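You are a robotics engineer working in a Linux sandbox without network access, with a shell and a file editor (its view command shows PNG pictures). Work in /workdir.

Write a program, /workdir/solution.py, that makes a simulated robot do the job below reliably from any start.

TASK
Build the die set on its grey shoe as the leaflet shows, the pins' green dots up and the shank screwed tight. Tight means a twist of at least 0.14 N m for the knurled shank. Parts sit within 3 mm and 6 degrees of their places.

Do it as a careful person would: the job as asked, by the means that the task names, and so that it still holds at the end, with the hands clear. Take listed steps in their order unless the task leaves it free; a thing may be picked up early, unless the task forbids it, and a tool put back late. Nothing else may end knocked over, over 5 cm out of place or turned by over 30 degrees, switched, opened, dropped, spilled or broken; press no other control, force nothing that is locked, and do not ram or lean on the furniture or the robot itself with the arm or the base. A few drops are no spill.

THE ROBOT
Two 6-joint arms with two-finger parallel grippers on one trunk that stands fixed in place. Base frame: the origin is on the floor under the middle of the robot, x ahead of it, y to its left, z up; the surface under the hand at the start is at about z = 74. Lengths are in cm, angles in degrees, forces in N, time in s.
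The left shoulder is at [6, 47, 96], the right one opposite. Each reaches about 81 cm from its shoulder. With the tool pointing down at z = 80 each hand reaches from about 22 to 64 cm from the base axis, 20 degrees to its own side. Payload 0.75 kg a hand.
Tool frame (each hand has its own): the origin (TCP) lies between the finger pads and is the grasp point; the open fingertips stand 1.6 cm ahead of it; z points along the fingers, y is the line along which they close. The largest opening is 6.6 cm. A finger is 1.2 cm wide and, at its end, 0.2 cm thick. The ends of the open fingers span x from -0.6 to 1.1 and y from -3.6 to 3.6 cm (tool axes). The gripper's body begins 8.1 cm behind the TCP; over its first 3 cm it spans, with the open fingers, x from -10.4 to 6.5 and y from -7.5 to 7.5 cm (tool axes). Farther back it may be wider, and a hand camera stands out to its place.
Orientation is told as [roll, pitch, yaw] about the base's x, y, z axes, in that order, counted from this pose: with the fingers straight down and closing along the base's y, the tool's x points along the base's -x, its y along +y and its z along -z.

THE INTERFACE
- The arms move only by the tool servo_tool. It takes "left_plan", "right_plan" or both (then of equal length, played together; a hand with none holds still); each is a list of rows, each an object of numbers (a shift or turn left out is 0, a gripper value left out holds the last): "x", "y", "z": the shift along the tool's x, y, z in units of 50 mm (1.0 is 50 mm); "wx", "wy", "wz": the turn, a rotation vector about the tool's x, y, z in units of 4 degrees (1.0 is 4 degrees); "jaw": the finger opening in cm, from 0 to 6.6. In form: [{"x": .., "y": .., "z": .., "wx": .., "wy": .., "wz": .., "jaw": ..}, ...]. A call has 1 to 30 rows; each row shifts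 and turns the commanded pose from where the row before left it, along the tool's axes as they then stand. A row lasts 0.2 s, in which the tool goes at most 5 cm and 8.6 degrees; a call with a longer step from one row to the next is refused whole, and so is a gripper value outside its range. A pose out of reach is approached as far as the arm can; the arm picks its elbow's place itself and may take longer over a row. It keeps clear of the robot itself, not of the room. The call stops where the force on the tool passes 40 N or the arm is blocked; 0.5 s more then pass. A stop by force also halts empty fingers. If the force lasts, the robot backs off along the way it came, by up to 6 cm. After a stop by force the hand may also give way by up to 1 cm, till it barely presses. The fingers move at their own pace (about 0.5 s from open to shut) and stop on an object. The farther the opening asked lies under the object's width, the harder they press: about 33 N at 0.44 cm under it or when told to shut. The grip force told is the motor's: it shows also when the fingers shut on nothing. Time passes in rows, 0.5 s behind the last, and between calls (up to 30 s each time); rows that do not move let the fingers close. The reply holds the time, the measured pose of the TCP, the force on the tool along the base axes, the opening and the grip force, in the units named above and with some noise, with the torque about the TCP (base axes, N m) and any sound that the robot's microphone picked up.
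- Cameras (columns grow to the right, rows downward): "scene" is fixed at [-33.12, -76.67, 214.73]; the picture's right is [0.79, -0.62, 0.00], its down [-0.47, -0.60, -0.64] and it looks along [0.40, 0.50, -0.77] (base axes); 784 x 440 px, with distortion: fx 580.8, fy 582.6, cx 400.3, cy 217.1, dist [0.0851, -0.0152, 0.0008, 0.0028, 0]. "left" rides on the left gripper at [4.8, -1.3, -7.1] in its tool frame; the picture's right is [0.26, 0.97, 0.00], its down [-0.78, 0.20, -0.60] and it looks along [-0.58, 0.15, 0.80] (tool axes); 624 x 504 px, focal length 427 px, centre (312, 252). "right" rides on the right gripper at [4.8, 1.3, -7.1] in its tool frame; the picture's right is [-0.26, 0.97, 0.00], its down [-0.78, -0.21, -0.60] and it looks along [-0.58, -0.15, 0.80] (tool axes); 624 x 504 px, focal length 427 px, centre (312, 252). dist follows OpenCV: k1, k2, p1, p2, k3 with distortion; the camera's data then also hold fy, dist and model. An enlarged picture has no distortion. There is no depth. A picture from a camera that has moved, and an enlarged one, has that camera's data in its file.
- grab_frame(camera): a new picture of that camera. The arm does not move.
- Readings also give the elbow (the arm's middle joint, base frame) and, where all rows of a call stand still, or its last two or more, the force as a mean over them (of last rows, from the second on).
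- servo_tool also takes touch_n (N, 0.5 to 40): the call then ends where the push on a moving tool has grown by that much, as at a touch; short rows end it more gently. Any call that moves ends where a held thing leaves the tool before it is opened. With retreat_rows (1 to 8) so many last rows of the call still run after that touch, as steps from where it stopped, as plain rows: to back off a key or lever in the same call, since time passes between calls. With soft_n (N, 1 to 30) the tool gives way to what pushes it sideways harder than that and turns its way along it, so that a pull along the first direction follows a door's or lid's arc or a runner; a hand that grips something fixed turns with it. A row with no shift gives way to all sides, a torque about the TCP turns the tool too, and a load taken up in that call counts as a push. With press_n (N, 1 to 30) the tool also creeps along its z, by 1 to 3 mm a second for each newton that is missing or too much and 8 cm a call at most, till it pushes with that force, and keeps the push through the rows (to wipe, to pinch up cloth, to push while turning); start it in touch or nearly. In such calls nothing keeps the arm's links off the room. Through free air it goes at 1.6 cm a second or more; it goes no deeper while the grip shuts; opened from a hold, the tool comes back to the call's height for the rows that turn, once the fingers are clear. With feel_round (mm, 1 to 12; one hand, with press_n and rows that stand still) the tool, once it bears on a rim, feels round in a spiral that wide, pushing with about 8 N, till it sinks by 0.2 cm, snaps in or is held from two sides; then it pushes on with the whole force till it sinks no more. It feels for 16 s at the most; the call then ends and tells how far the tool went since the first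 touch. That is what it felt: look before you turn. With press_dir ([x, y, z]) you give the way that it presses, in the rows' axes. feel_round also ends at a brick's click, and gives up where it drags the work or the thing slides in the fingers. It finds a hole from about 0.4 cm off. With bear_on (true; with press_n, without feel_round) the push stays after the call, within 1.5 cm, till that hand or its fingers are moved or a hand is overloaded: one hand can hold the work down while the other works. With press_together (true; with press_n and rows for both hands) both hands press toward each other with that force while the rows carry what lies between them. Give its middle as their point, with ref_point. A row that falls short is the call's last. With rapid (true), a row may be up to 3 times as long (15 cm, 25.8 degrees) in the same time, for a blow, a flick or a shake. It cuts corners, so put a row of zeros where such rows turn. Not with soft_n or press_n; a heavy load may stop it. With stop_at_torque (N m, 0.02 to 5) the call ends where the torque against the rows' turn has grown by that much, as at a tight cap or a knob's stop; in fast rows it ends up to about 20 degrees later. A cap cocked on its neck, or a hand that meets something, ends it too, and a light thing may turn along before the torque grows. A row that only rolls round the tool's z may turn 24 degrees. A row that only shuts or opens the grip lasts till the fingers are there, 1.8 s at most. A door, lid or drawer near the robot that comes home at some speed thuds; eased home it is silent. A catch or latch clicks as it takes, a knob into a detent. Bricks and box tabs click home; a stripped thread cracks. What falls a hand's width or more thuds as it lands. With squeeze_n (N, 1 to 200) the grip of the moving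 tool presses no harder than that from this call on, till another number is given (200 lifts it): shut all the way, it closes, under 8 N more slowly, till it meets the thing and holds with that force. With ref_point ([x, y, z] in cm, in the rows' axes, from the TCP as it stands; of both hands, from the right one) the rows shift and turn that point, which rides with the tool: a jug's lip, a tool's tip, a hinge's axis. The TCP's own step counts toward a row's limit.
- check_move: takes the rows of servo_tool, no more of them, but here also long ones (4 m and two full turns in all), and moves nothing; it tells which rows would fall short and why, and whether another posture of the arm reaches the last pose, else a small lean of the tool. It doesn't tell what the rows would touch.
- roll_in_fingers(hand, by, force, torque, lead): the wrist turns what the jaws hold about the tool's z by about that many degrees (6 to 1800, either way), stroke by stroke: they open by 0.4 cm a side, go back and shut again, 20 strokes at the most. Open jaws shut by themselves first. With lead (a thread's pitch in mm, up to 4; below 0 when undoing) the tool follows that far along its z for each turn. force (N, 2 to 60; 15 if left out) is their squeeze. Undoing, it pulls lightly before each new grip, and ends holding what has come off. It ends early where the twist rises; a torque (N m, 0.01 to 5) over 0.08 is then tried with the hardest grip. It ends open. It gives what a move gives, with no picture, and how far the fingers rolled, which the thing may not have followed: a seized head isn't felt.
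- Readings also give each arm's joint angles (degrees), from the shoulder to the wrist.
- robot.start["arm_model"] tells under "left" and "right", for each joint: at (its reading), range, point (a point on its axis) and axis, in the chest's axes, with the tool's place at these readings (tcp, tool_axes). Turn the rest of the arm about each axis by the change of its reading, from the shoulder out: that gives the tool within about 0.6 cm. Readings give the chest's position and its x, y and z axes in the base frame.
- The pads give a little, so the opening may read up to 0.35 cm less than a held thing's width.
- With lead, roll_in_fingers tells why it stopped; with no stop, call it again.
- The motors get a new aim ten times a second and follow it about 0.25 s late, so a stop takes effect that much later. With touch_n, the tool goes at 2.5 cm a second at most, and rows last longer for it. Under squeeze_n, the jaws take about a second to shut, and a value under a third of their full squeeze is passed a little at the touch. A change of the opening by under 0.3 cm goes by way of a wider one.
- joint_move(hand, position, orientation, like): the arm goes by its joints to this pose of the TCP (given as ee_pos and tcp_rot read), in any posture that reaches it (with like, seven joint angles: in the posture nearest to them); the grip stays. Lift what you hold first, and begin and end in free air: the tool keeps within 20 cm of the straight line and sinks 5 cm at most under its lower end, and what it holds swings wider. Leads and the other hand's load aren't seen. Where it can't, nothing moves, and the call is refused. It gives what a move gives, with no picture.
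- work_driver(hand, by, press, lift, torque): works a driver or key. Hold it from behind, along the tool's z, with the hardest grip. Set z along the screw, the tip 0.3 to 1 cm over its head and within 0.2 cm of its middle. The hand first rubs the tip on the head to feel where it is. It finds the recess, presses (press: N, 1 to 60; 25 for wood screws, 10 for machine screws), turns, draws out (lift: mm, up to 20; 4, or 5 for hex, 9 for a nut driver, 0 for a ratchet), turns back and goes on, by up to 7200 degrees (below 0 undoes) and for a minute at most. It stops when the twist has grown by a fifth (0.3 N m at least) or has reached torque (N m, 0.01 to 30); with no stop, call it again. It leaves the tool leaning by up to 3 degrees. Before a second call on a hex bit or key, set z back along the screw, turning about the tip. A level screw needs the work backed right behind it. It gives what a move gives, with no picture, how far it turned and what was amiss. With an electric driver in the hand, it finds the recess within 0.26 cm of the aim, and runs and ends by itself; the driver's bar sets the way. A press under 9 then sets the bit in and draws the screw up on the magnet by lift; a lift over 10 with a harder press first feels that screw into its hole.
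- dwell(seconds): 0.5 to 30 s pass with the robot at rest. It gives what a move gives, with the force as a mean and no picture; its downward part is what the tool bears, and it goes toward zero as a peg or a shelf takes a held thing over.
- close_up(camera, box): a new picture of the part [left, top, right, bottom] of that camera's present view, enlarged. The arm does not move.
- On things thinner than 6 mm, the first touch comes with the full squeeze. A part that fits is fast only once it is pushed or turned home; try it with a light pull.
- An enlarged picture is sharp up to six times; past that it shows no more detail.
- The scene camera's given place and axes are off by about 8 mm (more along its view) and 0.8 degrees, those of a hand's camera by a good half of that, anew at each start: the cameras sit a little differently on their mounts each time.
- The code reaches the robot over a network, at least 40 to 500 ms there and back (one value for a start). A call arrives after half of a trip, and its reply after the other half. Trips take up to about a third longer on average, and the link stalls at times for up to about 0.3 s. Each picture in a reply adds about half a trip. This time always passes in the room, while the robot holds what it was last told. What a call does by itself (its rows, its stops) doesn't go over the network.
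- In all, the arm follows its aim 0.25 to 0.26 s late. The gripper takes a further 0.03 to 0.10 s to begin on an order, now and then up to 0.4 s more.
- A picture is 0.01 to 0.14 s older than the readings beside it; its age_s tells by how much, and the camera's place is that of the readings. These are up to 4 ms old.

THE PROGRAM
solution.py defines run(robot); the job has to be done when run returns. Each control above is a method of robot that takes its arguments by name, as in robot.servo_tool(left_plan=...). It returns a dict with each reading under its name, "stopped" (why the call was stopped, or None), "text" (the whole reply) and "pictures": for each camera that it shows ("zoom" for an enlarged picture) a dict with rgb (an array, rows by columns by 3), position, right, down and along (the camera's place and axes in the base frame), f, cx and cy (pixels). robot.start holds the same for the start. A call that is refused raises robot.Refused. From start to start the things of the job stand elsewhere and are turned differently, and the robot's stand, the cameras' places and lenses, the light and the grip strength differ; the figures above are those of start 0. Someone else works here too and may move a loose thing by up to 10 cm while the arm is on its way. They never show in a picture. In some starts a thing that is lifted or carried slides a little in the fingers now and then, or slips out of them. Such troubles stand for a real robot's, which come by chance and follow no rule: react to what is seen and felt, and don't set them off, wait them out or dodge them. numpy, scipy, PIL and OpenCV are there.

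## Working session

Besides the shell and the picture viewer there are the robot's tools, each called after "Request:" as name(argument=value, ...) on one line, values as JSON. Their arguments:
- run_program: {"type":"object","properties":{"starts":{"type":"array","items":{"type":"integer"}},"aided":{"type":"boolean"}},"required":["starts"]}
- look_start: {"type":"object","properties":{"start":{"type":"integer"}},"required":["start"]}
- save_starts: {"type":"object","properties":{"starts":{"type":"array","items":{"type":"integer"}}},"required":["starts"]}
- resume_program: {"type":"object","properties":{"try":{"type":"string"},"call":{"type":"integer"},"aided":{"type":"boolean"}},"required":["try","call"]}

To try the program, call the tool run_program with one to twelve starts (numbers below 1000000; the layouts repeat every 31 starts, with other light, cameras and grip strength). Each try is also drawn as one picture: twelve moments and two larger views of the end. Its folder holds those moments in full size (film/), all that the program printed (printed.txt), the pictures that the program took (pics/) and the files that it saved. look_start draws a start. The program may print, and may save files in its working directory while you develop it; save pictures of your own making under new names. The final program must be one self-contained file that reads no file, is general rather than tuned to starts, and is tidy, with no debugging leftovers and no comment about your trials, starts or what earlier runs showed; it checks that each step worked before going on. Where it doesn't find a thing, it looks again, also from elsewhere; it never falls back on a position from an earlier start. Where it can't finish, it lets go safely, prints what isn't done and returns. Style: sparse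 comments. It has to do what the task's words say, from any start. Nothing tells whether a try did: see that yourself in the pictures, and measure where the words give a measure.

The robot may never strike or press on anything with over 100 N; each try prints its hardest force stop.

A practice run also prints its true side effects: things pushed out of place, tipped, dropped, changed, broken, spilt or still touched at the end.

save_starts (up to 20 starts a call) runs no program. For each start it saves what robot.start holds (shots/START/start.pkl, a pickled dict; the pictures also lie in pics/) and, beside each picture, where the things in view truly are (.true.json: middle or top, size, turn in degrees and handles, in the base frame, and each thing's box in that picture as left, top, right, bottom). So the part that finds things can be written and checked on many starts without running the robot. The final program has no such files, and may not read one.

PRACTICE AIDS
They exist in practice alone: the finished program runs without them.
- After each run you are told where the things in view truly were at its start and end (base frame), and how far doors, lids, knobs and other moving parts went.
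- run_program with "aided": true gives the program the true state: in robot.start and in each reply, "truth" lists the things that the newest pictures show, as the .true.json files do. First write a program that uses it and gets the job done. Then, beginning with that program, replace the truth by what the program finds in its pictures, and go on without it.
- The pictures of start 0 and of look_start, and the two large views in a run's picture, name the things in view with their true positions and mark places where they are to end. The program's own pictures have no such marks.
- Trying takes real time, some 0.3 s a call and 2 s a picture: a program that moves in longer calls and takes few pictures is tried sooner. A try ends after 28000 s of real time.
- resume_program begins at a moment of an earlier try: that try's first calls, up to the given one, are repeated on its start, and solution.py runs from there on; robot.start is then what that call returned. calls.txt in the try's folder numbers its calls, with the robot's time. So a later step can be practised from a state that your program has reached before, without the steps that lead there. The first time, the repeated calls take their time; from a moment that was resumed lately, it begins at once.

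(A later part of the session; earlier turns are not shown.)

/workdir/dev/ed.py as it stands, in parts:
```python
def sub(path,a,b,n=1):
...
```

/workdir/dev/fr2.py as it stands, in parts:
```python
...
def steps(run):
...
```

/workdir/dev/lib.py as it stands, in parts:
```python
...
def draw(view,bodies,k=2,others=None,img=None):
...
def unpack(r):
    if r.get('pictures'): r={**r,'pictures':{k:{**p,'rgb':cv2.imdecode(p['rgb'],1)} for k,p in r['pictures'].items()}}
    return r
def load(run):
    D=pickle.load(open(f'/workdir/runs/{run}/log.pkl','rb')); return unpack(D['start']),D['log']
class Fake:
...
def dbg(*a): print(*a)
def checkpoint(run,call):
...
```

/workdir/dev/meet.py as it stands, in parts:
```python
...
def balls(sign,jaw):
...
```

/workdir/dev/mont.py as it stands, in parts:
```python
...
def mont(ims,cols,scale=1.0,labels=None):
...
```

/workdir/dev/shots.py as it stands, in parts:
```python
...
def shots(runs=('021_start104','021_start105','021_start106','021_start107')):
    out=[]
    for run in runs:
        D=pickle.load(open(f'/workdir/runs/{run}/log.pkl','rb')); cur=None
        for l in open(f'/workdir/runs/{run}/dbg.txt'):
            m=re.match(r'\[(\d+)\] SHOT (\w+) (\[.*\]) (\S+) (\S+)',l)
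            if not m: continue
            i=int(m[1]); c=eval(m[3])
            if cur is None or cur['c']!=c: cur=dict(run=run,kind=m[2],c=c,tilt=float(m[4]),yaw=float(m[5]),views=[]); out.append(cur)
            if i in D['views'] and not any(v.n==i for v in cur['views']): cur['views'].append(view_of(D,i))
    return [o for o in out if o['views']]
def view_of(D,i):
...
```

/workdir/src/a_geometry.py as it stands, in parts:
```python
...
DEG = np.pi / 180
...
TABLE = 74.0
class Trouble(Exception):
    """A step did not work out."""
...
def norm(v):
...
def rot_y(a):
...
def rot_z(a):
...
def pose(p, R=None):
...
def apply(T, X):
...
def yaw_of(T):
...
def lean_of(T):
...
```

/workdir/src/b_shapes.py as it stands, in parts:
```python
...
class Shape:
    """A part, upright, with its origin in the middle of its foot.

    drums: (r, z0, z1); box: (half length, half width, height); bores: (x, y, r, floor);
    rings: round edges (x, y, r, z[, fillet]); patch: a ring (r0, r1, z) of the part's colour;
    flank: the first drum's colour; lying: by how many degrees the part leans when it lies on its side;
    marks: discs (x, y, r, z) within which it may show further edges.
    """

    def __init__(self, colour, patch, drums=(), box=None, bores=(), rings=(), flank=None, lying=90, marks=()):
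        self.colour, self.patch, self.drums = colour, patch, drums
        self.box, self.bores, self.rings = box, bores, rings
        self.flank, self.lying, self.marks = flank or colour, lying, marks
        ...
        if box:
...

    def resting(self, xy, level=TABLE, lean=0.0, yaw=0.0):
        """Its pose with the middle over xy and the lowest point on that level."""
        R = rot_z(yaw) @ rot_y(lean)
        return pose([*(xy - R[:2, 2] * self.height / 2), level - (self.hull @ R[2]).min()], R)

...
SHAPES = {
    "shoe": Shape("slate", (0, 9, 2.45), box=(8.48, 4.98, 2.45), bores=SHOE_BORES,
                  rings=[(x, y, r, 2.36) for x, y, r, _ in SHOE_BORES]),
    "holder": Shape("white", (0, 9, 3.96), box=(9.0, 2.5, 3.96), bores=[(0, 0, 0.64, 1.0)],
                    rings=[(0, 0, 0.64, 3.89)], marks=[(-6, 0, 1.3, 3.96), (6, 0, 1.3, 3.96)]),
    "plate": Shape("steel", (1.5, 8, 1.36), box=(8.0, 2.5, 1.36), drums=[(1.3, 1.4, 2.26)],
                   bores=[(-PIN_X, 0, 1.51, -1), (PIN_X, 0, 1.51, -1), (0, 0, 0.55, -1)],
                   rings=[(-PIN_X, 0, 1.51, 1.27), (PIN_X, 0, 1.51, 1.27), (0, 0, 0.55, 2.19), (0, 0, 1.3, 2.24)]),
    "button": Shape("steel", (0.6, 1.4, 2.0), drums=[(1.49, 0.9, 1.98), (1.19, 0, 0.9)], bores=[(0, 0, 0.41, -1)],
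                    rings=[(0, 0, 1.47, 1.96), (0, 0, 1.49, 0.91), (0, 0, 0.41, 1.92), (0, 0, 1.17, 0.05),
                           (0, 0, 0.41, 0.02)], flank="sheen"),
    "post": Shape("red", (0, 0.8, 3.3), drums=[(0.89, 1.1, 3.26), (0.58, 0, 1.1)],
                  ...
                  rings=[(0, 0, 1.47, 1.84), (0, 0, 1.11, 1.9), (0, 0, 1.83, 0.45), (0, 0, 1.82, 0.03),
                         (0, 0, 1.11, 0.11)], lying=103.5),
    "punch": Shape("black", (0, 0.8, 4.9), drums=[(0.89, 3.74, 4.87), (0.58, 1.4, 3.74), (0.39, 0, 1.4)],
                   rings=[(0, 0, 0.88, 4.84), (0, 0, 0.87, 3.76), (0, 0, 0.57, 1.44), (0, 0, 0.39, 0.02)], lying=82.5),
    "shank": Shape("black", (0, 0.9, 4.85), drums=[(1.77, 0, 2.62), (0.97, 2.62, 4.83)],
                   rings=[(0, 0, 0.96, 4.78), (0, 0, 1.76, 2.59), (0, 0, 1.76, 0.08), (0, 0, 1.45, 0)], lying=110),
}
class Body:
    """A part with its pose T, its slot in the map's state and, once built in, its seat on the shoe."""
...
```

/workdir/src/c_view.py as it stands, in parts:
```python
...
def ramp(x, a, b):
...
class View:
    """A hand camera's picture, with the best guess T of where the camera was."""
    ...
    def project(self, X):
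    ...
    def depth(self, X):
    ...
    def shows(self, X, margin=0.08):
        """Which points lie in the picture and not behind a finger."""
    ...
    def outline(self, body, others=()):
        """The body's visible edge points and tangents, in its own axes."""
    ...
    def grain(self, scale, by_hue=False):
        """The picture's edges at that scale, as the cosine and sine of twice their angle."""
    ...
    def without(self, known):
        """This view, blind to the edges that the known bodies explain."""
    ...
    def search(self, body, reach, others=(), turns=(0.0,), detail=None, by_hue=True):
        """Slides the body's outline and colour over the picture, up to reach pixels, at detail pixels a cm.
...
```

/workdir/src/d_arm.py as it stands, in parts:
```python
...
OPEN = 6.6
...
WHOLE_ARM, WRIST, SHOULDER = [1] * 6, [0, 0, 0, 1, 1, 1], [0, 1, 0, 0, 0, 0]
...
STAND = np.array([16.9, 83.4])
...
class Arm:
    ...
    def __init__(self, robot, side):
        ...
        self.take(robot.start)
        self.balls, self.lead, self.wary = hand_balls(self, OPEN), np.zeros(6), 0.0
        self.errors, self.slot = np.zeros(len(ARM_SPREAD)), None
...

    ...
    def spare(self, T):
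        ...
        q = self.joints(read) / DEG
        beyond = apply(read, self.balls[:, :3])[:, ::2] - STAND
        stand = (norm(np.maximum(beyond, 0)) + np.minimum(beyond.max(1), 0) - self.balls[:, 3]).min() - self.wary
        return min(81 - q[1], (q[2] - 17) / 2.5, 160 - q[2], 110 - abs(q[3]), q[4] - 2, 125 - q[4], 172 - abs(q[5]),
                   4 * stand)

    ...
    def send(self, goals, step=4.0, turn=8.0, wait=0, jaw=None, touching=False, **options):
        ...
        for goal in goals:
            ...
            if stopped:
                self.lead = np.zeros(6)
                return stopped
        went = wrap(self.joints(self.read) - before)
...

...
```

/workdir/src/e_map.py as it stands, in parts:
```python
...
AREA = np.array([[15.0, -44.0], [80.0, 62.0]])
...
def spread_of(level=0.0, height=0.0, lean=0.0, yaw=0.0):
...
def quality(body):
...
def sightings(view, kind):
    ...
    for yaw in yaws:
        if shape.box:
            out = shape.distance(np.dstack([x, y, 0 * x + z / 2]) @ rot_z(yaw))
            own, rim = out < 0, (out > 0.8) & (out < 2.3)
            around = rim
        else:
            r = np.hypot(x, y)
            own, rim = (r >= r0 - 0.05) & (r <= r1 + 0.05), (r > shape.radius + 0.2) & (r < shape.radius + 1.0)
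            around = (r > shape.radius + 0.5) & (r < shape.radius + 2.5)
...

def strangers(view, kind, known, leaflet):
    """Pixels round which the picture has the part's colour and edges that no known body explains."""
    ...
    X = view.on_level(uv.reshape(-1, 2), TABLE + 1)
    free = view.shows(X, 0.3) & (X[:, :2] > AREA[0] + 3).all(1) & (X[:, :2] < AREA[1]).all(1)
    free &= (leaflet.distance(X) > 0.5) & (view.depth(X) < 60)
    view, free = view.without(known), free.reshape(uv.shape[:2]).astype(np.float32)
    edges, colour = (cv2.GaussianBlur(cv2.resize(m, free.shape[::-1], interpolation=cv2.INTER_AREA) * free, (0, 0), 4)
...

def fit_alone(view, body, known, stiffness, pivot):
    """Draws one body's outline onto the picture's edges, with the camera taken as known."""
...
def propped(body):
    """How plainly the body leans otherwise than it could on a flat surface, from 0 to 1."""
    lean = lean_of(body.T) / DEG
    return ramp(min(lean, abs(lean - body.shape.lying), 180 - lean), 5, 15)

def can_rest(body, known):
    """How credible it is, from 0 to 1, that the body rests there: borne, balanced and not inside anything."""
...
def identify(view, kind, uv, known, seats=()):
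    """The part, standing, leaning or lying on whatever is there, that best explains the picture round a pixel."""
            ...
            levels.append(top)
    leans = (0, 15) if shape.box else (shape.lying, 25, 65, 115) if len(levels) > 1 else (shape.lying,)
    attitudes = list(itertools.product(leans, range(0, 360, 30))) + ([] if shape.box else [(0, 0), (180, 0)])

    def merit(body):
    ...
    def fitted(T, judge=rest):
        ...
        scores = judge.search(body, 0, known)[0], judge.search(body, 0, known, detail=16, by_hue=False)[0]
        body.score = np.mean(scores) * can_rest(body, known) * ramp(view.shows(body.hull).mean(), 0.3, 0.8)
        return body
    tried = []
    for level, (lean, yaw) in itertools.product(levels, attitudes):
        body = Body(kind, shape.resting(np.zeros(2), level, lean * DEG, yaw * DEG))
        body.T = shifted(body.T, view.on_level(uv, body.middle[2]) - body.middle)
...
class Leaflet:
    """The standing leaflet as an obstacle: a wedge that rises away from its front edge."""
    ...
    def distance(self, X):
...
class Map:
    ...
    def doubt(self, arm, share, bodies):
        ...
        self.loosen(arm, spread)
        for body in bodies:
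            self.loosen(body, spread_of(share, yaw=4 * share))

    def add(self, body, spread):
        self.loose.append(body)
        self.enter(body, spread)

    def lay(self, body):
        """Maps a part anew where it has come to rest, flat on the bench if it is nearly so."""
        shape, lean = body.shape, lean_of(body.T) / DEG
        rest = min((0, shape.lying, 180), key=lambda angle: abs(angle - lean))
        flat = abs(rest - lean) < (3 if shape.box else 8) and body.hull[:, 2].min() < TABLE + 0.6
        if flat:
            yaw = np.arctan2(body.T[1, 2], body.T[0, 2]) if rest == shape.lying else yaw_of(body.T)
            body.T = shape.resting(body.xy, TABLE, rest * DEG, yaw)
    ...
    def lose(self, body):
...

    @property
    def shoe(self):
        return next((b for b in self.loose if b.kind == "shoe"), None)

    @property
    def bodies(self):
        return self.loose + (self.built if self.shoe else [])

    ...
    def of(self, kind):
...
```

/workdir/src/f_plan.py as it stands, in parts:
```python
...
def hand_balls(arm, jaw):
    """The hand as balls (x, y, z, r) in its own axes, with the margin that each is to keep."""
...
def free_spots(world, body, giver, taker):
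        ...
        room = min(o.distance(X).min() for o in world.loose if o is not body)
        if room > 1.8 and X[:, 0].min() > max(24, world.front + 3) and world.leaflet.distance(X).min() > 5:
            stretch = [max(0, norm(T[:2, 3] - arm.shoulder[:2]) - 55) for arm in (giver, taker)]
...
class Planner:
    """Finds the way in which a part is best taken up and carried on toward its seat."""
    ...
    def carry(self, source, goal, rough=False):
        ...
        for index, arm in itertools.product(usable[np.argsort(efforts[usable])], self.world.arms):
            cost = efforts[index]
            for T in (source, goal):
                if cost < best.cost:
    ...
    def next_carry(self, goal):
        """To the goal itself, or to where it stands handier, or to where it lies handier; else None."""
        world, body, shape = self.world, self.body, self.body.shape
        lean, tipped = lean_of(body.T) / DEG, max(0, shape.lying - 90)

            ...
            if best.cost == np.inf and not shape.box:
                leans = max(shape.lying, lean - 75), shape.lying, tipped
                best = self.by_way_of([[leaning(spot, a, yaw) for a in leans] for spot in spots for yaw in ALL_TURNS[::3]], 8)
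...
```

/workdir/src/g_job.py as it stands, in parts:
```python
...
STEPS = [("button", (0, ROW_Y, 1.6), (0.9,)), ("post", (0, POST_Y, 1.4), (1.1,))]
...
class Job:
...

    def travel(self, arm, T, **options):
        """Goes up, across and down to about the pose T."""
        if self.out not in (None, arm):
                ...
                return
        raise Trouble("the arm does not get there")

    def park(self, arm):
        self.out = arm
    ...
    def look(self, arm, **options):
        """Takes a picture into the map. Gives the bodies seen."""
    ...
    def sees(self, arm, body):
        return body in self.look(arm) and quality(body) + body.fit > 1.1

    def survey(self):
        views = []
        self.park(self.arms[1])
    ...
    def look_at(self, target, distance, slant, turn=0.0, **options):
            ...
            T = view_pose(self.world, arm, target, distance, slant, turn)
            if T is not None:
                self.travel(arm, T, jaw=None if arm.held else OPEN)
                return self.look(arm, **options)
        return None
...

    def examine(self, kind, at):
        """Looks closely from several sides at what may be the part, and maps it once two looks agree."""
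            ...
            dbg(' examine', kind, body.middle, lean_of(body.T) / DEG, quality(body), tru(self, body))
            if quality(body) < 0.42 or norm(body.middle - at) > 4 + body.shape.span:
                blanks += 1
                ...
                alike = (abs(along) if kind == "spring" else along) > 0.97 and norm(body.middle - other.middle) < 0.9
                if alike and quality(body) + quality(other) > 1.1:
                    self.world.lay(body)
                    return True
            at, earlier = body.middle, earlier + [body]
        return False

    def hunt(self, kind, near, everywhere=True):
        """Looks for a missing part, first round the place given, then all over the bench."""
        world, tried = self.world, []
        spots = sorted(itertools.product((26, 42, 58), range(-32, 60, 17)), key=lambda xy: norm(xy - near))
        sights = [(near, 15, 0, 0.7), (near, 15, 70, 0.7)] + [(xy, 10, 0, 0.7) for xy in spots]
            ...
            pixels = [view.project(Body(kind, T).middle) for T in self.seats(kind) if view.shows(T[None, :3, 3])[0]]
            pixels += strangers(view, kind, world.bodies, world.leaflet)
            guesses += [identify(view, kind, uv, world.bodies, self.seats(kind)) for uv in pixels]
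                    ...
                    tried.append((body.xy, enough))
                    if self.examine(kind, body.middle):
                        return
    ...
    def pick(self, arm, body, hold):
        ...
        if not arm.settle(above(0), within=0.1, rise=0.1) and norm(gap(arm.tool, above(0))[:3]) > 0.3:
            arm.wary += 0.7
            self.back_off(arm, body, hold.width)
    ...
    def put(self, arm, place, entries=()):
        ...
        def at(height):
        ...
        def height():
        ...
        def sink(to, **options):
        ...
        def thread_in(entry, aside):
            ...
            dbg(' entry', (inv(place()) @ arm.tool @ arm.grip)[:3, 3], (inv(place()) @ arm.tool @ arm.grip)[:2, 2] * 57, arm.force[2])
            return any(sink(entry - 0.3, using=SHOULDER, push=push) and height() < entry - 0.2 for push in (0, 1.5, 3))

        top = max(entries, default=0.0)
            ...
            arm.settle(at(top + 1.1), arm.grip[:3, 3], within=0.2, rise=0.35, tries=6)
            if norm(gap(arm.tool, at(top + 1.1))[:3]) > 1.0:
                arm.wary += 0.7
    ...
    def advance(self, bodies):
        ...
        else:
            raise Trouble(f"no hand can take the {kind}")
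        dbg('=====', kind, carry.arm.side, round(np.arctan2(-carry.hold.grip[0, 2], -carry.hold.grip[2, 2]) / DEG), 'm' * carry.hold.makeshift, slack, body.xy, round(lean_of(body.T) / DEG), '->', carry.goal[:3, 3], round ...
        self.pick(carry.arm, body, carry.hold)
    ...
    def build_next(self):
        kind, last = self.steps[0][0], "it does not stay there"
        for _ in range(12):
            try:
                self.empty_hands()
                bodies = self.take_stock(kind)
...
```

```bash
cd /workdir/dev; cat ed.py; python3 - <<'E'
from ed import *
sub('b_shapes','lying: by how many degrees the part leans when it lies on its side;','lying: by how many degrees the part may lean when it lies on its side;')
sub('b_shapes','flank=None, lying=90, marks=()','flank=None, lying=(90,), marks=()')
sub('b_shapes','lying=103.5','lying=(103.5,)')
sub('b_shapes','lying=82.5','lying=(82.5,)')
sub('b_shapes','lying=110','lying=(110, 90)')
sub('b_shapes','(0, 0, 0.41, 0.02)], flank="sheen"),','(0, 0, 0.41, 0.02)], flank="sheen", lying=(90, 71.5)),')
sub('b_shapes','''(0, 0, 0.55, 2.19), (0, 0, 1.3, 2.24)]),''','''(0, 0, 0.55, 2.19), (0, 0, 1.3, 2.24)],
                   lying=()),''')
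sub('b_shapes','''    def resting(self, xy, level=TABLE, lean=0.0, yaw=0.0):''','''    def resting(self, xy, level=TABLE, lean=0.0, yaw=0.0, spin=0.0):''')
sub('b_shapes','R = rot_z(yaw) @ rot_y(lean)\n','R = rot_z(yaw) @ rot_y(lean) @ rot_z(spin)\n')
sub('e_map','''    lean = lean_of(body.T) / DEG
    return ramp(min(lean, abs(lean - body.shape.lying), 180 - lean), 5, 15)''','''    return ramp(abs(lean_of(body.T) / DEG - body.rest), 5, 15)''')
sub('b_shapes','''    @property
    def glints(self):''','''    @property
    def rest(self):
        """Of the leans (degrees) with which it can rest on a flat surface, the nearest."""
        return min((0, *self.shape.lying, 180), key=lambda angle: abs(angle - lean_of(self.T) / DEG))

    @property
    def glints(self):''')
sub('e_map','''        shape, lean = body.shape, lean_of(body.T) / DEG
        rest = min((0, shape.lying, 180), key=lambda angle: abs(angle - lean))
''','''        shape, lean, rest = body.shape, lean_of(body.T) / DEG, body.rest
''')
sub('e_map','if rest == shape.lying else','if rest in shape.lying else')
sub('e_map','''    leans = (0, 15) if shape.box else (shape.lying, 25, 65, 115) if len(levels) > 1 else (shape.lying,)
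    attitudes = list(itertools.product(leans, range(0, 360, 30))) + ([] if shape.box else [(0, 0), (180, 0)])
''','''    if shape.box:
        leans = [(0, 0), (15, 0)] + [(lean, 90) for lean in (20, 45, 65, 90)]
    else:
        leans = [(lean, 0) for lean in shape.lying + (25, 65, 115) * (len(levels) > 1)]
    attitudes = [(lean, yaw, spin) for lean, spin in leans for yaw in range(0, 360, 30)]
    attitudes += [] if shape.box else [(0, 0, 0), (180, 0, 0)]
''')
sub('e_map','''    for level, (lean, yaw) in itertools.product(levels, attitudes):
        body = Body(kind, shape.resting(np.zeros(2), level, lean * DEG, yaw * DEG))''','''    for level, attitude in itertools.product(levels, np.array(attitudes) * DEG):
        body = Body(kind, shape.resting(np.zeros(2), level, *attitude))''')
sub('e_map','''        body.score = np.mean(scores) * can_rest(body, known) * ramp(view.shows(body.hull).mean(), 0.3, 0.8)''','''        unhidden = len(view.outline(body, known)[0]) / (1 + len(view.outline(body)[0]))
        body.score = np.mean(scores) * can_rest(body, known) * ramp(view.shows(body.hull).mean() * unhidden, 0.2, 0.75)''')
sub('e_map','def strangers(view, kind, known, leaflet):','def strangers(view, kind, world):')
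sub('e_map','''(X[:, :2] > AREA[0] + 3).all(1) & (X[:, :2] < AREA[1]).all(1)
    free &= (leaflet.distance(X) > 0.5) & (view.depth(X) < 60)
    view, free = view.without(known),''','''(X[:, :2] > AREA[0] + 3).all(1) & (X[:, :2] < AREA[1]).all(1)
    free &= (X[:, 0] > world.front - 1) & (world.leaflet.distance(X) > 0.5) & (view.depth(X) < 60)
    view, free = view.without(world.bodies),''')
sub('f_plan','max(0, shape.lying - 90)','max((90, *shape.lying)) - 90')
sub('f_plan','leans = max(shape.lying, lean - 75), shape.lying, tipped','leans = max(shape.lying[0], lean - 75), shape.lying[0], tipped')
sub('f_plan','''        if room > 1.8 and X[:, 0].min() > max(24, world.front + 3) and world.leaflet.distance(X).min() > 5:''','''        on_bench = x > world.front + 5 and X[:, 0].min() > max(21, world.front + 0.5)
        if room > 1.8 and on_bench and world.leaflet.distance(X).min() > 5:''')
sub('f_plan','''            cost = efforts[index]
''','''            cost = efforts[index] + 3 * max(0, norm(goal[:2, 3] - arm.shoulder[:2]) - 62) * (not rough)
''')
sub('d_arm','''        beyond = apply(read, self.balls[:, :3])[:, ::2] - STAND
        stand = (norm(np.maximum(beyond, 0)) + np.minimum(beyond.max(1), 0) - self.balls[:, 3]).min() - self.wary
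        return min(81 - q[1], (q[2] - 17) / 2.5, 160 - q[2], 110 - abs(q[3]), q[4] - 2, 125 - q[4], 172 - abs(q[5]),
                   4 * stand)''','''        X = apply(read, self.balls[:, :3])
        beyond = X[:, ::2] - STAND
        stand = norm(np.maximum(beyond, 0)) + np.minimum(beyond.max(1), 0)
        room = (np.minimum(stand, norm(X[:, :2] - self.shoulder[:2]) - 7) - self.balls[:, 3]).min()
        return min(81 - q[1], min((q[2] - 17) / 2.5, 4 * room) - self.wary, 155 - q[2], 110 - abs(q[3]), q[4] - 2,
                   125 - q[4], 172 - abs(q[5]))''')
E
sed -i 's/arm.wary += 0.7/arm.wary += 2/' ../src/g_job.py
python3 - <<'E'
from lib import *
j=checkpoint('027_start143',380); w=j.world
b=w.of('plate')[0]; P=Planner(w,b); goal=w.shoe.T@pose(STEPS[8][1])
t=time.time(); c=P.next_carry(goal); print(c.arm.side,c.cost,c.goal[:3,3],yaw_of(c.goal)/DEG,time.time()-t)
E
```

```text
def sub(path,a,b,n=1):
    path='/workdir/'+path; s=open(path).read(); assert s.count(a)>=1,(path,a); open(path,'w').write(s.replace(a,b) if n==0 else s.replace(a,b,n))
def between(path,a,b,new):
    path='/workdir/'+path; s=open(path).read(); i=s.index(a); j=s.index(b,i) if b else len(s); open(path,'w').write(s[:i]+new+s[j:])
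right 102.2096042552021 [46.7   11.922 79.239] -89.9597775120782 1.863865613937378Traceback (most recent call last):
  File "<stdin>", line 2, in <module>
  File "/workdir/dev/ed.py", line 2, in sub
    path='/workdir/'+path; s=open(path).read(); assert s.count(a)>=1,(path,a); open(path,'w').write(s.replace(a,b) if n==0 else s.replace(a,b,n))
                             ~~~~^^^^^^
FileNotFoundError: [Errno 2] No such file or directory: '/workdir/b_shapes'
```

```bash
cd /workdir/dev; sed -i "s#path='/workdir/'+path;#path='/workdir/'+(path if '.' in path else f'src/{path}.py');#" ed.py; python3 - <<'E'
from ed import *
sub('b_shapes','lying: by how many degrees the part leans when it lies on its side;','lying: by how many degrees the part may lean when it lies on its side;')
sub('b_shapes','flank=None, lying=90, marks=()','flank=None, lying=(90,), marks=()')
sub('b_shapes','lying=103.5','lying=(103.5,)')
sub('b_shapes','lying=82.5','lying=(82.5,)')
sub('b_shapes','lying=110','lying=(110, 90)')
sub('b_shapes','(0, 0, 0.41, 0.02)], flank="sheen"),','(0, 0, 0.41, 0.02)], flank="sheen", lying=(90, 71.5)),')
sub('b_shapes','''(0, 0, 0.55, 2.19), (0, 0, 1.3, 2.24)]),''','''(0, 0, 0.55, 2.19), (0, 0, 1.3, 2.24)],
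                   lying=()),''')
sub('b_shapes','''    def resting(self, xy, level=TABLE, lean=0.0, yaw=0.0):''','''    def resting(self, xy, level=TABLE, lean=0.0, yaw=0.0, spin=0.0):''')
sub('b_shapes','R = rot_z(yaw) @ rot_y(lean)\n','R = rot_z(yaw) @ rot_y(lean) @ rot_z(spin)\n')
sub('e_map','''    lean = lean_of(body.T) / DEG
    return ramp(min(lean, abs(lean - body.shape.lying), 180 - lean), 5, 15)''','''    return ramp(abs(lean_of(body.T) / DEG - body.rest), 5, 15)''')
sub('b_shapes','''    @property
    def glints(self):''','''    @property
    def rest(self):
        """Of the leans (degrees) with which it can rest on a flat surface, the nearest."""
        return min((0, *self.shape.lying, 180), key=lambda angle: abs(angle - lean_of(self.T) / DEG))

    @property
    def glints(self):''')
sub('e_map','''        shape, lean = body.shape, lean_of(body.T) / DEG
        rest = min((0, shape.lying, 180), key=lambda angle: abs(angle - lean))
''','''        shape, lean, rest = body.shape, lean_of(body.T) / DEG, body.rest
''')
sub('e_map','if rest == shape.lying else','if rest in shape.lying else')
sub('e_map','''    leans = (0, 15) if shape.box else (shape.lying, 25, 65, 115) if len(levels) > 1 else (shape.lying,)
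    attitudes = list(itertools.product(leans, range(0, 360, 30))) + ([] if shape.box else [(0, 0), (180, 0)])
''','''    if shape.box:
        leans = [(0, 0), (15, 0)] + [(lean, 90) for lean in (20, 45, 65, 90)]
    else:
        leans = [(lean, 0) for lean in shape.lying + (25, 65, 115) * (len(levels) > 1)]
    attitudes = [(lean, yaw, spin) for lean, spin in leans for yaw in range(0, 360, 30)]
    attitudes += [] if shape.box else [(0, 0, 0), (180, 0, 0)]
''')
sub('e_map','''    for level, (lean, yaw) in itertools.product(levels, attitudes):
        body = Body(kind, shape.resting(np.zeros(2), level, lean * DEG, yaw * DEG))''','''    for level, attitude in itertools.product(levels, np.array(attitudes) * DEG):
        body = Body(kind, shape.resting(np.zeros(2), level, *attitude))''')
sub('e_map','''        body.score = np.mean(scores) * can_rest(body, known) * ramp(view.shows(body.hull).mean(), 0.3, 0.8)''','''        unhidden = len(view.outline(body, known)[0]) / (1 + len(view.outline(body)[0]))
        body.score = np.mean(scores) * can_rest(body, known) * ramp(view.shows(body.hull).mean() * unhidden, 0.2, 0.75)''')
sub('e_map','def strangers(view, kind, known, leaflet):','def strangers(view, kind, world):')
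sub('e_map','''(X[:, :2] > AREA[0] + 3).all(1) & (X[:, :2] < AREA[1]).all(1)
    free &= (leaflet.distance(X) > 0.5) & (view.depth(X) < 60)
    view, free = view.without(known),''','''(X[:, :2] > AREA[0] + 3).all(1) & (X[:, :2] < AREA[1]).all(1)
    free &= (X[:, 0] > world.front - 1) & (world.leaflet.distance(X) > 0.5) & (view.depth(X) < 60)
    view, free = view.without(world.bodies),''')
sub('f_plan','max(0, shape.lying - 90)','max((90, *shape.lying)) - 90')
sub('f_plan','leans = max(shape.lying, lean - 75), shape.lying, tipped','leans = max(shape.lying[0], lean - 75), shape.lying[0], tipped')
sub('f_plan','''        if room > 1.8 and X[:, 0].min() > max(24, world.front + 3) and world.leaflet.distance(X).min() > 5:''','''        on_bench = x > world.front + 4 and X[:, 0].min() > max(21, world.front + 0.5)
        if room > 1.8 and on_bench and world.leaflet.distance(X).min() > 5:''')
sub('f_plan','''            cost = efforts[index]
''','''            cost = efforts[index] + 3 * max(0, norm(goal[:2, 3] - arm.shoulder[:2]) - 62) * (not rough)
''')
sub('d_arm','''        beyond = apply(read, self.balls[:, :3])[:, ::2] - STAND
        stand = (norm(np.maximum(beyond, 0)) + np.minimum(beyond.max(1), 0) - self.balls[:, 3]).min() - self.wary
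        return min(81 - q[1], (q[2] - 17) / 2.5, 160 - q[2], 110 - abs(q[3]), q[4] - 2, 125 - q[4], 172 - abs(q[5]),
                   4 * stand)''','''        X = apply(read, self.balls[:, :3])
        beyond = X[:, ::2] - STAND
        stand = norm(np.maximum(beyond, 0)) + np.minimum(beyond.max(1), 0)
        room = (np.minimum(stand, norm(X[:, :2] - self.shoulder[:2]) - 7) - self.balls[:, 3]).min()
        return min(81 - q[1], min((q[2] - 17) / 2.5, 4 * room) - self.wary, 155 - q[2], 110 - abs(q[3]), q[4] - 2,
                   125 - q[4], 172 - abs(q[5]))''')
# job
sub('g_job','''    def travel(self, arm, T, **options):
        """Goes up, across and down to about the pose T."""''','''    def gets_to(self, arm, T, **options):
        """Goes up, across and down to about the pose T. Gives whether it has got there."""''')
sub('g_job','''                return
        raise Trouble("the arm does not get there")
''','''                return True
        return False

    def travel(self, arm, T, **options):
        if not self.gets_to(arm, T, **options):
            arm.wary += 1
            raise Trouble("the arm does not get there")
''')
sub('g_job','''            if T is not None:
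                self.travel(arm, T, jaw=None if arm.held else OPEN)
''','''            if T is not None and self.gets_to(arm, T, jaw=None if arm.held else OPEN):
''')
sub('g_job','def examine(self, kind, at):','def examine(self, kind, at, enough):')
sub('g_job','quality(body) + quality(other) > 1.1:','quality(body) + quality(other) > 2.2 * enough:')
sub('g_job','if quality(body) < 0.42 or','if quality(body) < 0.8 * enough or')
sub('g_job','self.examine(kind, body.middle)','self.examine(kind, body.middle, enough)')
sub('g_job','strangers(view, kind, world.bodies, world.leaflet)','strangers(view, kind, world)')
sub('g_job','''            return any(sink(entry - 0.3, using=SHOULDER, push=push) and height() < entry - 0.2 for push in (0, 1.5, 3))
''','''            for push in (0, 1.5, 3):
                if not sink(entry - 0.3, using=SHOULDER, push=push) or height() < entry - 0.2:
                    break
            return height() < entry - 0.2
''')
sub('g_job','''        self.look(arm)
        for attempt in range(8):
''','''        self.look(arm)
        stops = arm.stops
        for attempt in range(8):
''')
sub('g_job','''at(top + 1.1))[:3]) > 1.0:''','''at(top + 1.1))[:3]) > 1.0 or arm.stops > stops + 1:''')
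sub('d_arm','''                self.lead = np.zeros(6)
                return stopped''','''                self.lead, self.stops = np.zeros(6), self.stops + 1
                return stopped''')
sub('d_arm','''self.balls, self.lead, self.wary = hand_balls(self, OPEN), np.zeros(6), 0.0''','''self.balls, self.lead, self.wary, self.stops = hand_balls(self, OPEN), np.zeros(6), 0.0, 0''')
sub('g_job','''        else:
            raise Trouble(f"no hand can take the {kind}")''','''        else:
            for body in bodies:
                world.lose(body)
            for arm in self.arms:
                arm.wary /= 2
            raise Trouble(f"no hand can take the {kind}")''')
sub('g_job','''        kind, last = self.steps[0][0], "it does not stay there"
''','''        kind, last = self.steps[0][0], "it does not stay there"
        for arm in self.arms:
            arm.wary = 0.0
''')
E
grep -n "wary" ../src/*.py
python3 - <<'E'
from lib import *
j=checkpoint('027_start143',380); w=j.world
b=w.of('plate')[0]; P=Planner(w,b); goal=w.shoe.T@pose(STEPS[8][1])
t=time.time(); c=P.next_carry(goal); print(c.arm.side,c.cost,c.goal[:3,3],yaw_of(c.goal)/DEG,time.time()-t)
E
```

```text
../src/d_arm.py:29:        self.balls, self.lead, self.wary, self.stops = hand_balls(self, OPEN), np.zeros(6), 0.0, 0
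../src/d_arm.py:104:        return min(81 - q[1], min((q[2] - 17) / 2.5, 4 * room) - self.wary, 155 - q[2], 110 - abs(q[3]), q[4] - 2,
../src/g_job.py:37:            arm.wary += 1
../src/g_job.py:185:            arm.wary += 2
../src/g_job.py:246:                arm.wary += 2
../src/g_job.py:324:                arm.wary /= 2
../src/g_job.py:337:            arm.wary = 0.0
right 14.789808262179253 [31.  4. 74.] 59.99999999999999 1.3560833930969238
```

```bash
cd /workdir; cat dev/shots.py; cat > dev/t_ex.py <<'E'
"""t_ex.py runglob [max per run]: re-identifies the logged examine views"""
from lib import *
import re
ims=[]
for run in sorted(sum((glob.glob(f'/workdir/runs/{g}') for g in sys.argv[1].split(',')),[])):
    D=pickle.load(open(run+'/log.pkl','rb')); n=collections.Counter(); out=[]
    for l in open(run+'/dbg.txt'):
        m=re.search(r'\[(\d+)\]  examine (\w+) \[(.*?)\] (\S+) (\S+) \(\[(.*?)\], \[.*?\], (\S+),',l)
        if not m or m[2] not in os.environ.get('K',m[2]): continue
        call,kind=int(m[1]),m[2]; n[kind]+=1
        if n[kind]>int((sys.argv+[4])[2]): continue
        side,T,mount,jaw,tint,bodies,leaf=D['views'][call]
        v=View(unpack(D['log'][call-1][2])['pictures'][side],mount,jaw,tint); v.T=T; known=[Body(*b) for b in bodies]
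        p=np.array(m[3].split(),float); t=np.array(m[6].split(','),float); t0=time.time()
        b=identify(v,kind,v.project(p),known)
        out.append(f"{kind}{call} q{float(m[5]):.2f}>{quality(b):.2f} e{norm(b.middle-t):.1f} t{lean_of(b.T)/DEG:.0f}/{m[7]} {time.time()-t0:.0f}s")
        im=draw(v,[b],1,known); uv=v.project(b.middle); r=int(5*v.f/v.depth(p))*(2 if kind=='plate' else 1)
        im=cv2.resize(cv2.getRectSubPix(im,(2*r,2*r),tuple(map(float,uv))),(200,200),interpolation=cv2.INTER_AREA)
        cv2.putText(im,f"{call} q{quality(b):.2f}",(2,12),0,.42,(0,255,255),1); ims.append(im)
    if out: print(run[-12:],' | '.join(out))
cv2.imwrite('/workdir/v/a.png',mont(ims,8,1))
E
(python3 dev/t_ex.py '025*,026*' > /tmp/a.txt &  python3 dev/t_ex.py '027*' 6 > /tmp/b.txt; wait); cat /tmp/a.txt /tmp/b.txt
```

```text
from lib import *
import re
def shots(runs=('021_start104','021_start105','021_start106','021_start107')):
    out=[]
    for run in runs:
        D=pickle.load(open(f'/workdir/runs/{run}/log.pkl','rb')); cur=None
        for l in open(f'/workdir/runs/{run}/dbg.txt'):
            m=re.match(r'\[(\d+)\] SHOT (\w+) (\[.*\]) (\S+) (\S+)',l)
            if not m: continue
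            i=int(m[1]); c=eval(m[3])
            if cur is None or cur['c']!=c: cur=dict(run=run,kind=m[2],c=c,tilt=float(m[4]),yaw=float(m[5]),views=[]); out.append(cur)
            if i in D['views'] and not any(v.n==i for v in cur['views']): cur['views'].append(view_of(D,i))
    return [o for o in out if o['views']]
def view_of(D,i):
    side,T,mount,jaw,tint,bodies,leaf=D['views'][i]
    v=View(unpack(D['log'][i-1][2])['pictures'][side],mount,jaw,tint); v.T=T; v.n=i; v.bodies=[Body(k,T) for k,T in bodies]; v.leaf=leaf
    return v
if __name__=='__main__':
    ims=[]
    for s in shots():
        for v in s['views'][1:]:
            uv=v.project(np.array(s['c'])); r=int(5.5*v.f/v.depth(np.array(s['c'])))*(2 if s['kind']=='plate' else 1)
            im=cv2.getRectSubPix(np.clip(v.rgb,0,255).astype(np.uint8),(2*r,2*r),tuple(map(float,uv)))[...,::-1]
            im=cv2.resize(im,(200,200)); cv2.putText(im,f"{s['run'][-3:]}/{v.n} {s['kind']}",(2,12),0,.45,(0,255,255),1); ims.append(im)
    cv2.imwrite('v/a.png',mont(ims,8,1)); print(len(ims))
025_start103 pin100 q1.24>1.30 e0.7 t2/0 1s | pin102 q1.02>1.02 e0.6 t2/0 1s | bush274 q1.17>1.17 e0.5 t2/0 1s | bush276 q1.05>1.06 e0.5 t1/0 1s
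025_start119 pin152 q1.13>1.13 e1.1 t0/0 1s | pin154 q1.30>1.31 e1.1 t0/0 1s | spring271 q1.16>1.16 e0.9 t0/0 1s | spring273 q1.17>1.16 e1.0 t0/0 1s | shank475 q1.05>1.02 e1.0 t109/110 2s | shank477 q1.29>1.28 e1.1 t109/110 2s
025_start125 plate367 q1.16>1.16 e1.1 t0/0 6s | plate369 q1.22>1.22 e1.1 t3/0 6s
025_start127 button29 q0.59>0.60 e2.1 t65/0 4s | button31 q0.93>0.78 e2.1 t72/0 4s | button33 q0.75>0.59 e2.2 t72/0 4s | post116 q1.17>1.16 e1.3 t3/0 1s | post118 q1.17>1.15 e1.2 t4/0 1s
026_start119 button43 q1.29>1.29 e0.6 t0/0 2s | button45 q1.25>1.25 e0.6 t1/0 2s | pin129 q1.15>1.12 e0.7 t0/0 1s | pin131 q1.31>1.31 e0.8 t0/0 1s
026_start138 bush360 q1.16>1.17 e0.8 t1/0 1s | bush362 q1.20>1.20 e0.8 t1/0 2s
027_start140 pin121 q1.22>1.22 e0.5 t92/90 4s | pin123 q0.86>0.92 e0.4 t91/90 4s | plate369 q1.17>1.17 e0.6 t1/0 8s | plate371 q1.22>1.24 e0.7 t2/0 10s | shank463 q0.68>1.23 e0.6 t89/90 2s | shank465 q0.64>1.22 e0.6 t89/90 2s | shank467 q0.69>1.20 e0.6 t89/90 2s | shank469 q0.57>1.16 e0.7 t89/90 2s | shank477 q0.61>1.24 e0.6 t89/90 2s | shank479 q0.62>1.24 e0.6 t89/90 2s
027_start141 punch339 q0.84>0.83 e0.9 t84/83 1s | punch341 q0.71>0.69 e0.8 t84/83 1s | shank460 q0.56>0.47 e16.3 t111/145 5s | shank462 q0.55>0.64 e19.0 t106/145 7s | shank464 q0.47>0.40 e19.0 t114/145 6s | shank466 q0.43>0.42 e20.8 t115/145 4s | shank468 q0.26>0.41 e22.0 t91/144 7s | shank470 q0.50>0.56 e22.5 t120/144 5s
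027_start142 button62 q1.03>1.03 e0.6 t2/0 4s | button64 q1.19>1.19 e0.6 t1/0 4s | pin209 q0.96>1.02 e0.5 t93/90 1s | pin211 q0.88>0.88 e0.3 t90/90 1s | punch527 q0.99>0.99 e0.7 t0/0 1s | punch529 q0.92>0.91 e0.6 t1/0 4s
027_start143 button41 q0.89>0.90 e1.5 t2/0 4s | button43 q1.05>1.05 e1.5 t1/0 4s | spring207 q1.24>1.25 e1.6 t0/0 2s | spring211 q1.27>1.27 e1.5 t0/0 1s | spring232 q1.17>1.17 e1.4 t1/180 1s | spring234 q1.07>1.07 e1.4 t0/180 1s | plate453 q0.26>0.37 e6.2 t63/61 11s | plate455 q0.39>0.38 e7.2 t7/61 15s | plate503 q0.39>0.43 e58.0 t10/61 3s | plate515 q0.42>0.38 e6.6 t8/61 9s | plate517 q0.41>0.41 e7.1 t6/61 12s | plate537 q0.17>0.21 e35.2 t96/61 3s
```

```bash
cd /workdir; sed -i 's/> 2.2 \* enough:/> 2.1 * enough:/' src/g_job.py; cd dev; python3 - <<'E'
from shots import *
D=pickle.load(open('/workdir/runs/027_start143/log.pkl','rb')); t=np.array([42.5,6.1,79.2]); ims=[]
class W: pass
for i in (451,453,455,515,517):
    v=view_of(D,i); w=W(); w.bodies=v.bodies; w.front=22; w.leaflet=Leaflet(); w.leaflet.T=v.leaf
    S=strangers(v,'plate',w); print(i,[norm(u-v.project(t)).round() for u in S])
    b=identify(v,'plate',v.project(t),v.bodies); print(quality(b),b.middle,lean_of(b.T)/DEG,can_rest(b,v.bodies),b.fit)
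    ims.append(draw(v,[b],1,v.bodies))
cv2.imwrite('../v/a.png',mont(ims,3,.9))
E
```

```text
451 [np.float64(43.0), np.float64(135.0), np.float64(130.0)]
0.3749743600686391 [41.938 13.173 78.728] 12.178517847933255 1.0 0.4195623993873596
453 [np.float64(65.0), np.float64(148.0), np.float64(68.0)]
0.1763744183468869 [40.474  8.231 76.288] 55.317841513346416 0.9502262443438914 0.33845189213752747
455 [np.float64(133.0), np.float64(38.0), np.float64(183.0)]
0.3396118978659312 [41.889 13.066 79.22 ] 67.98718577250347 1.0 0.256307989358902
515 [np.float64(55.0), np.float64(139.0), np.float64(62.0)]
0.22975951433181763 [40.445 12.166 79.7  ] 2.242496984653182 1.0 0.2768648862838745
517 [np.float64(129.0), np.float64(37.0), np.float64(240.0)]
0.3795513908068339 [41.718 13.598 78.76 ] 1.2288608484675005 1.0 0.23994199931621552
```

View /workdir/v/a.png

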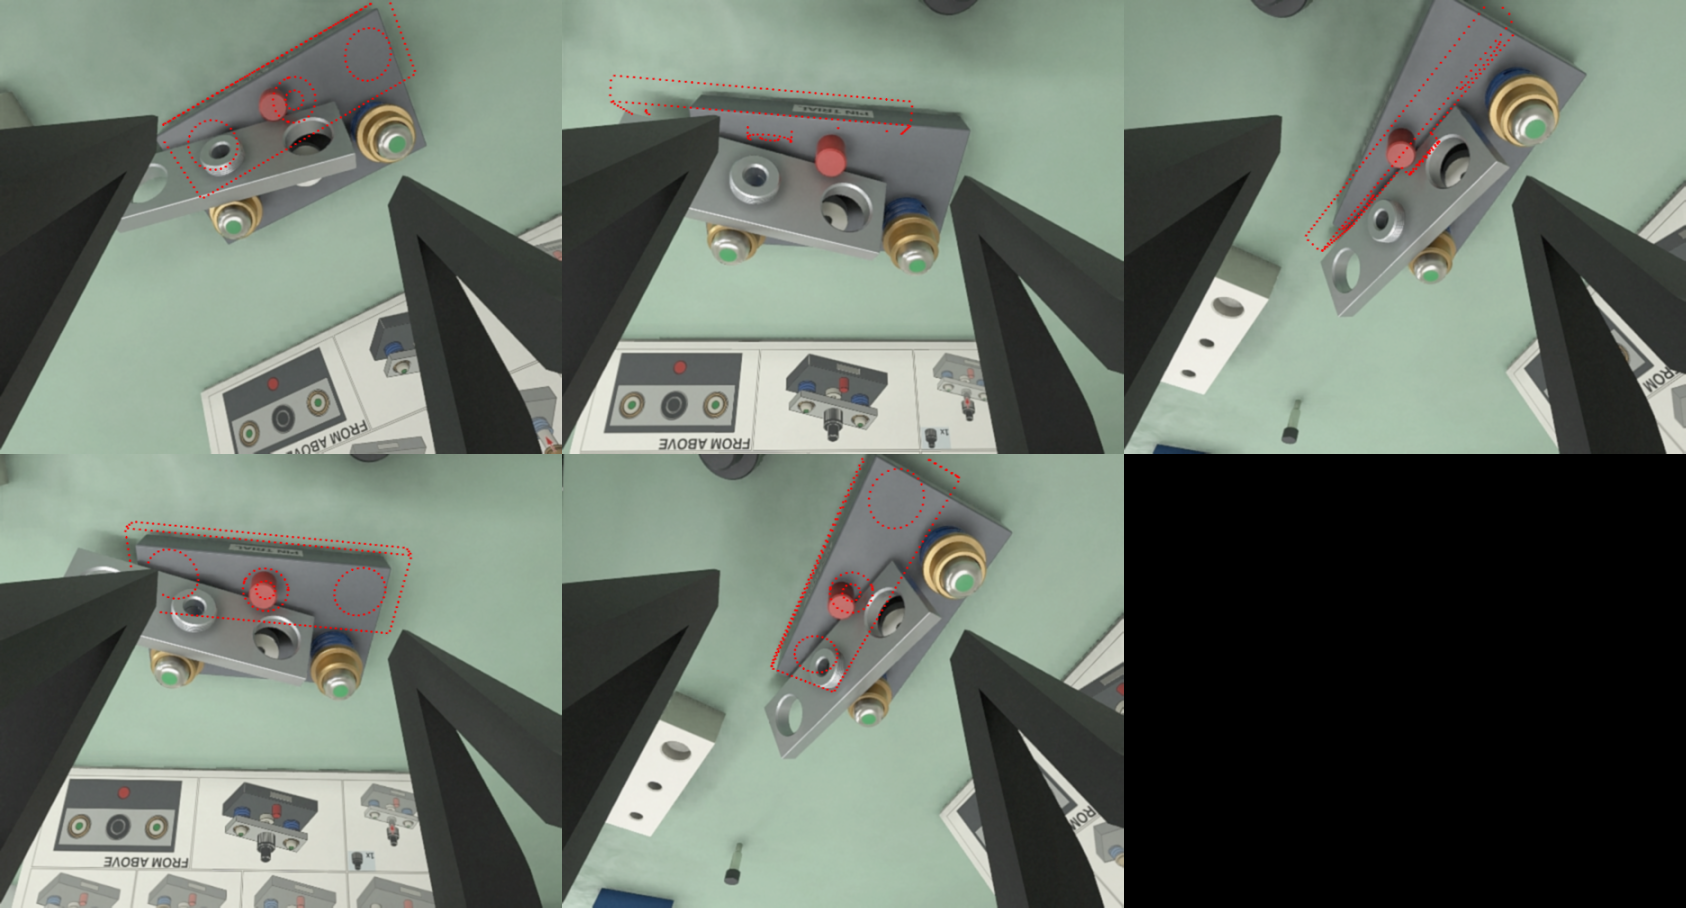

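```bash
cd /workdir/dev; python3 - <<'E'
from shots import *
D=pickle.load(open('/workdir/runs/027_start143/log.pkl','rb')); t=np.array([43.5,7.4,79.2]); ims=[]
for i in (451,453,455):
    v=view_of(D,i); known=v.bodies; rest=v.without(known); sh=SHAPES['plate']
    b=Body('plate',sh.resting(t[:2],76.45,61*DEG,168*DEG,90*DEG))
    fit_alone(v,b,known,np.diag(spread_of(1,1,15,15)**-2.),b.middle)
    print(i,b.middle,lean_of(b.T)/DEG,b.fit,[round(j.search(b,0,known,detail=d)[0],2) for j in (v,rest) for d in (None,16)],can_rest(b,known),v.shows(b.hull).mean(),len(v.outline(b,known)[0])/len(v.outline(b)[0]))
    for lean,yaw in ((45,150),(45,180),(65,150),(65,180)):
        c=Body('plate',sh.resting(t[:2],76.45,lean*DEG,yaw*DEG,90*DEG))
        print('  ',lean,yaw,[np.round(np.hstack(j.search(c,150,(),np.arange(-12,13,6)*DEG,3.1)),2) for j in (rest,v)])
    ims.append(draw(v,[b],1,v.bodies)); ims.append(cv2.cvtColor((np.clip(np.hypot(*rest.grain(1.)),0,1)*255).astype(np.uint8),8))
cv2.imwrite('../v/a.png',mont(ims[::2]+ims[1::2],3,.8))
E
```

```text
451 [43.295  7.638 79.245] 62.32626900639482 0.8664774298667908 [0.43, 0.5, 0.34, 0.39] 1.0 0.8846153846153846 0.9861111111111112
   45 150 [array([  0.24,   0.  , -10.  ,   0.21]), array([  0.33,   0.  , -10.  ,   0.21])]
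   45 180 [array([ 0.25,  0.  , -5.  , -0.21]), array([  0.36,  65.  , -65.  ,   0.  ])]
   65 150 [array([ 0.25,  5.  , -5.  ,  0.21]), array([ 0.34,  5.  , -5.  ,  0.21])]
   65 180 [array([  0.29,  60.  , -95.  ,  -0.21]), array([  0.33,  65.  , -65.  ,   0.1 ])]
453 [43.297  7.633 79.211] 62.89183902928983 0.9008400440216064 [0.72, 0.77, 0.44, 0.47] 1.0 0.782051282051282 0.96875
   45 150 [array([ 0.26, 13.33, -6.67,  0.1 ]), array([0.42, 0.  , 0.  , 0.21])]
   45 180 [array([ 0.34,  0.  , -6.67, -0.21]), array([ 0.53,  6.67, -6.67, -0.21])]
   65 150 [array([0.29, 6.67, 0.  , 0.21]), array([ 0.44,  6.67, -6.67,  0.21])]
   65 180 [array([ 0.4 ,  0.  ,  0.  , -0.21]), array([ 0.58,  0.  ,  0.  , -0.21])]
455 [43.286  7.6   79.227] 62.37924216713672 0.9221630692481995 [0.51, 0.53, 0.42, 0.44] 1.0 1.0 0.9814814814814815
   45 150 [array([ 0.26,  0.  , -5.  ,  0.21]), array([ 0.32,  0.  , -5.  ,  0.21])]
   45 180 [array([ 0.25,  0.  ,  5.  , -0.21]), array([ 0.3 ,  0.  ,  0.  , -0.21])]
   65 150 [array([0.23, 5.  , 0.  , 0.21]), array([0.29, 5.  , 0.  , 0.21])]
   65 180 [array([ 0.33,  0.  ,  0.  , -0.21]), array([ 0.4 , -5.  ,  0.  , -0.21])]
```

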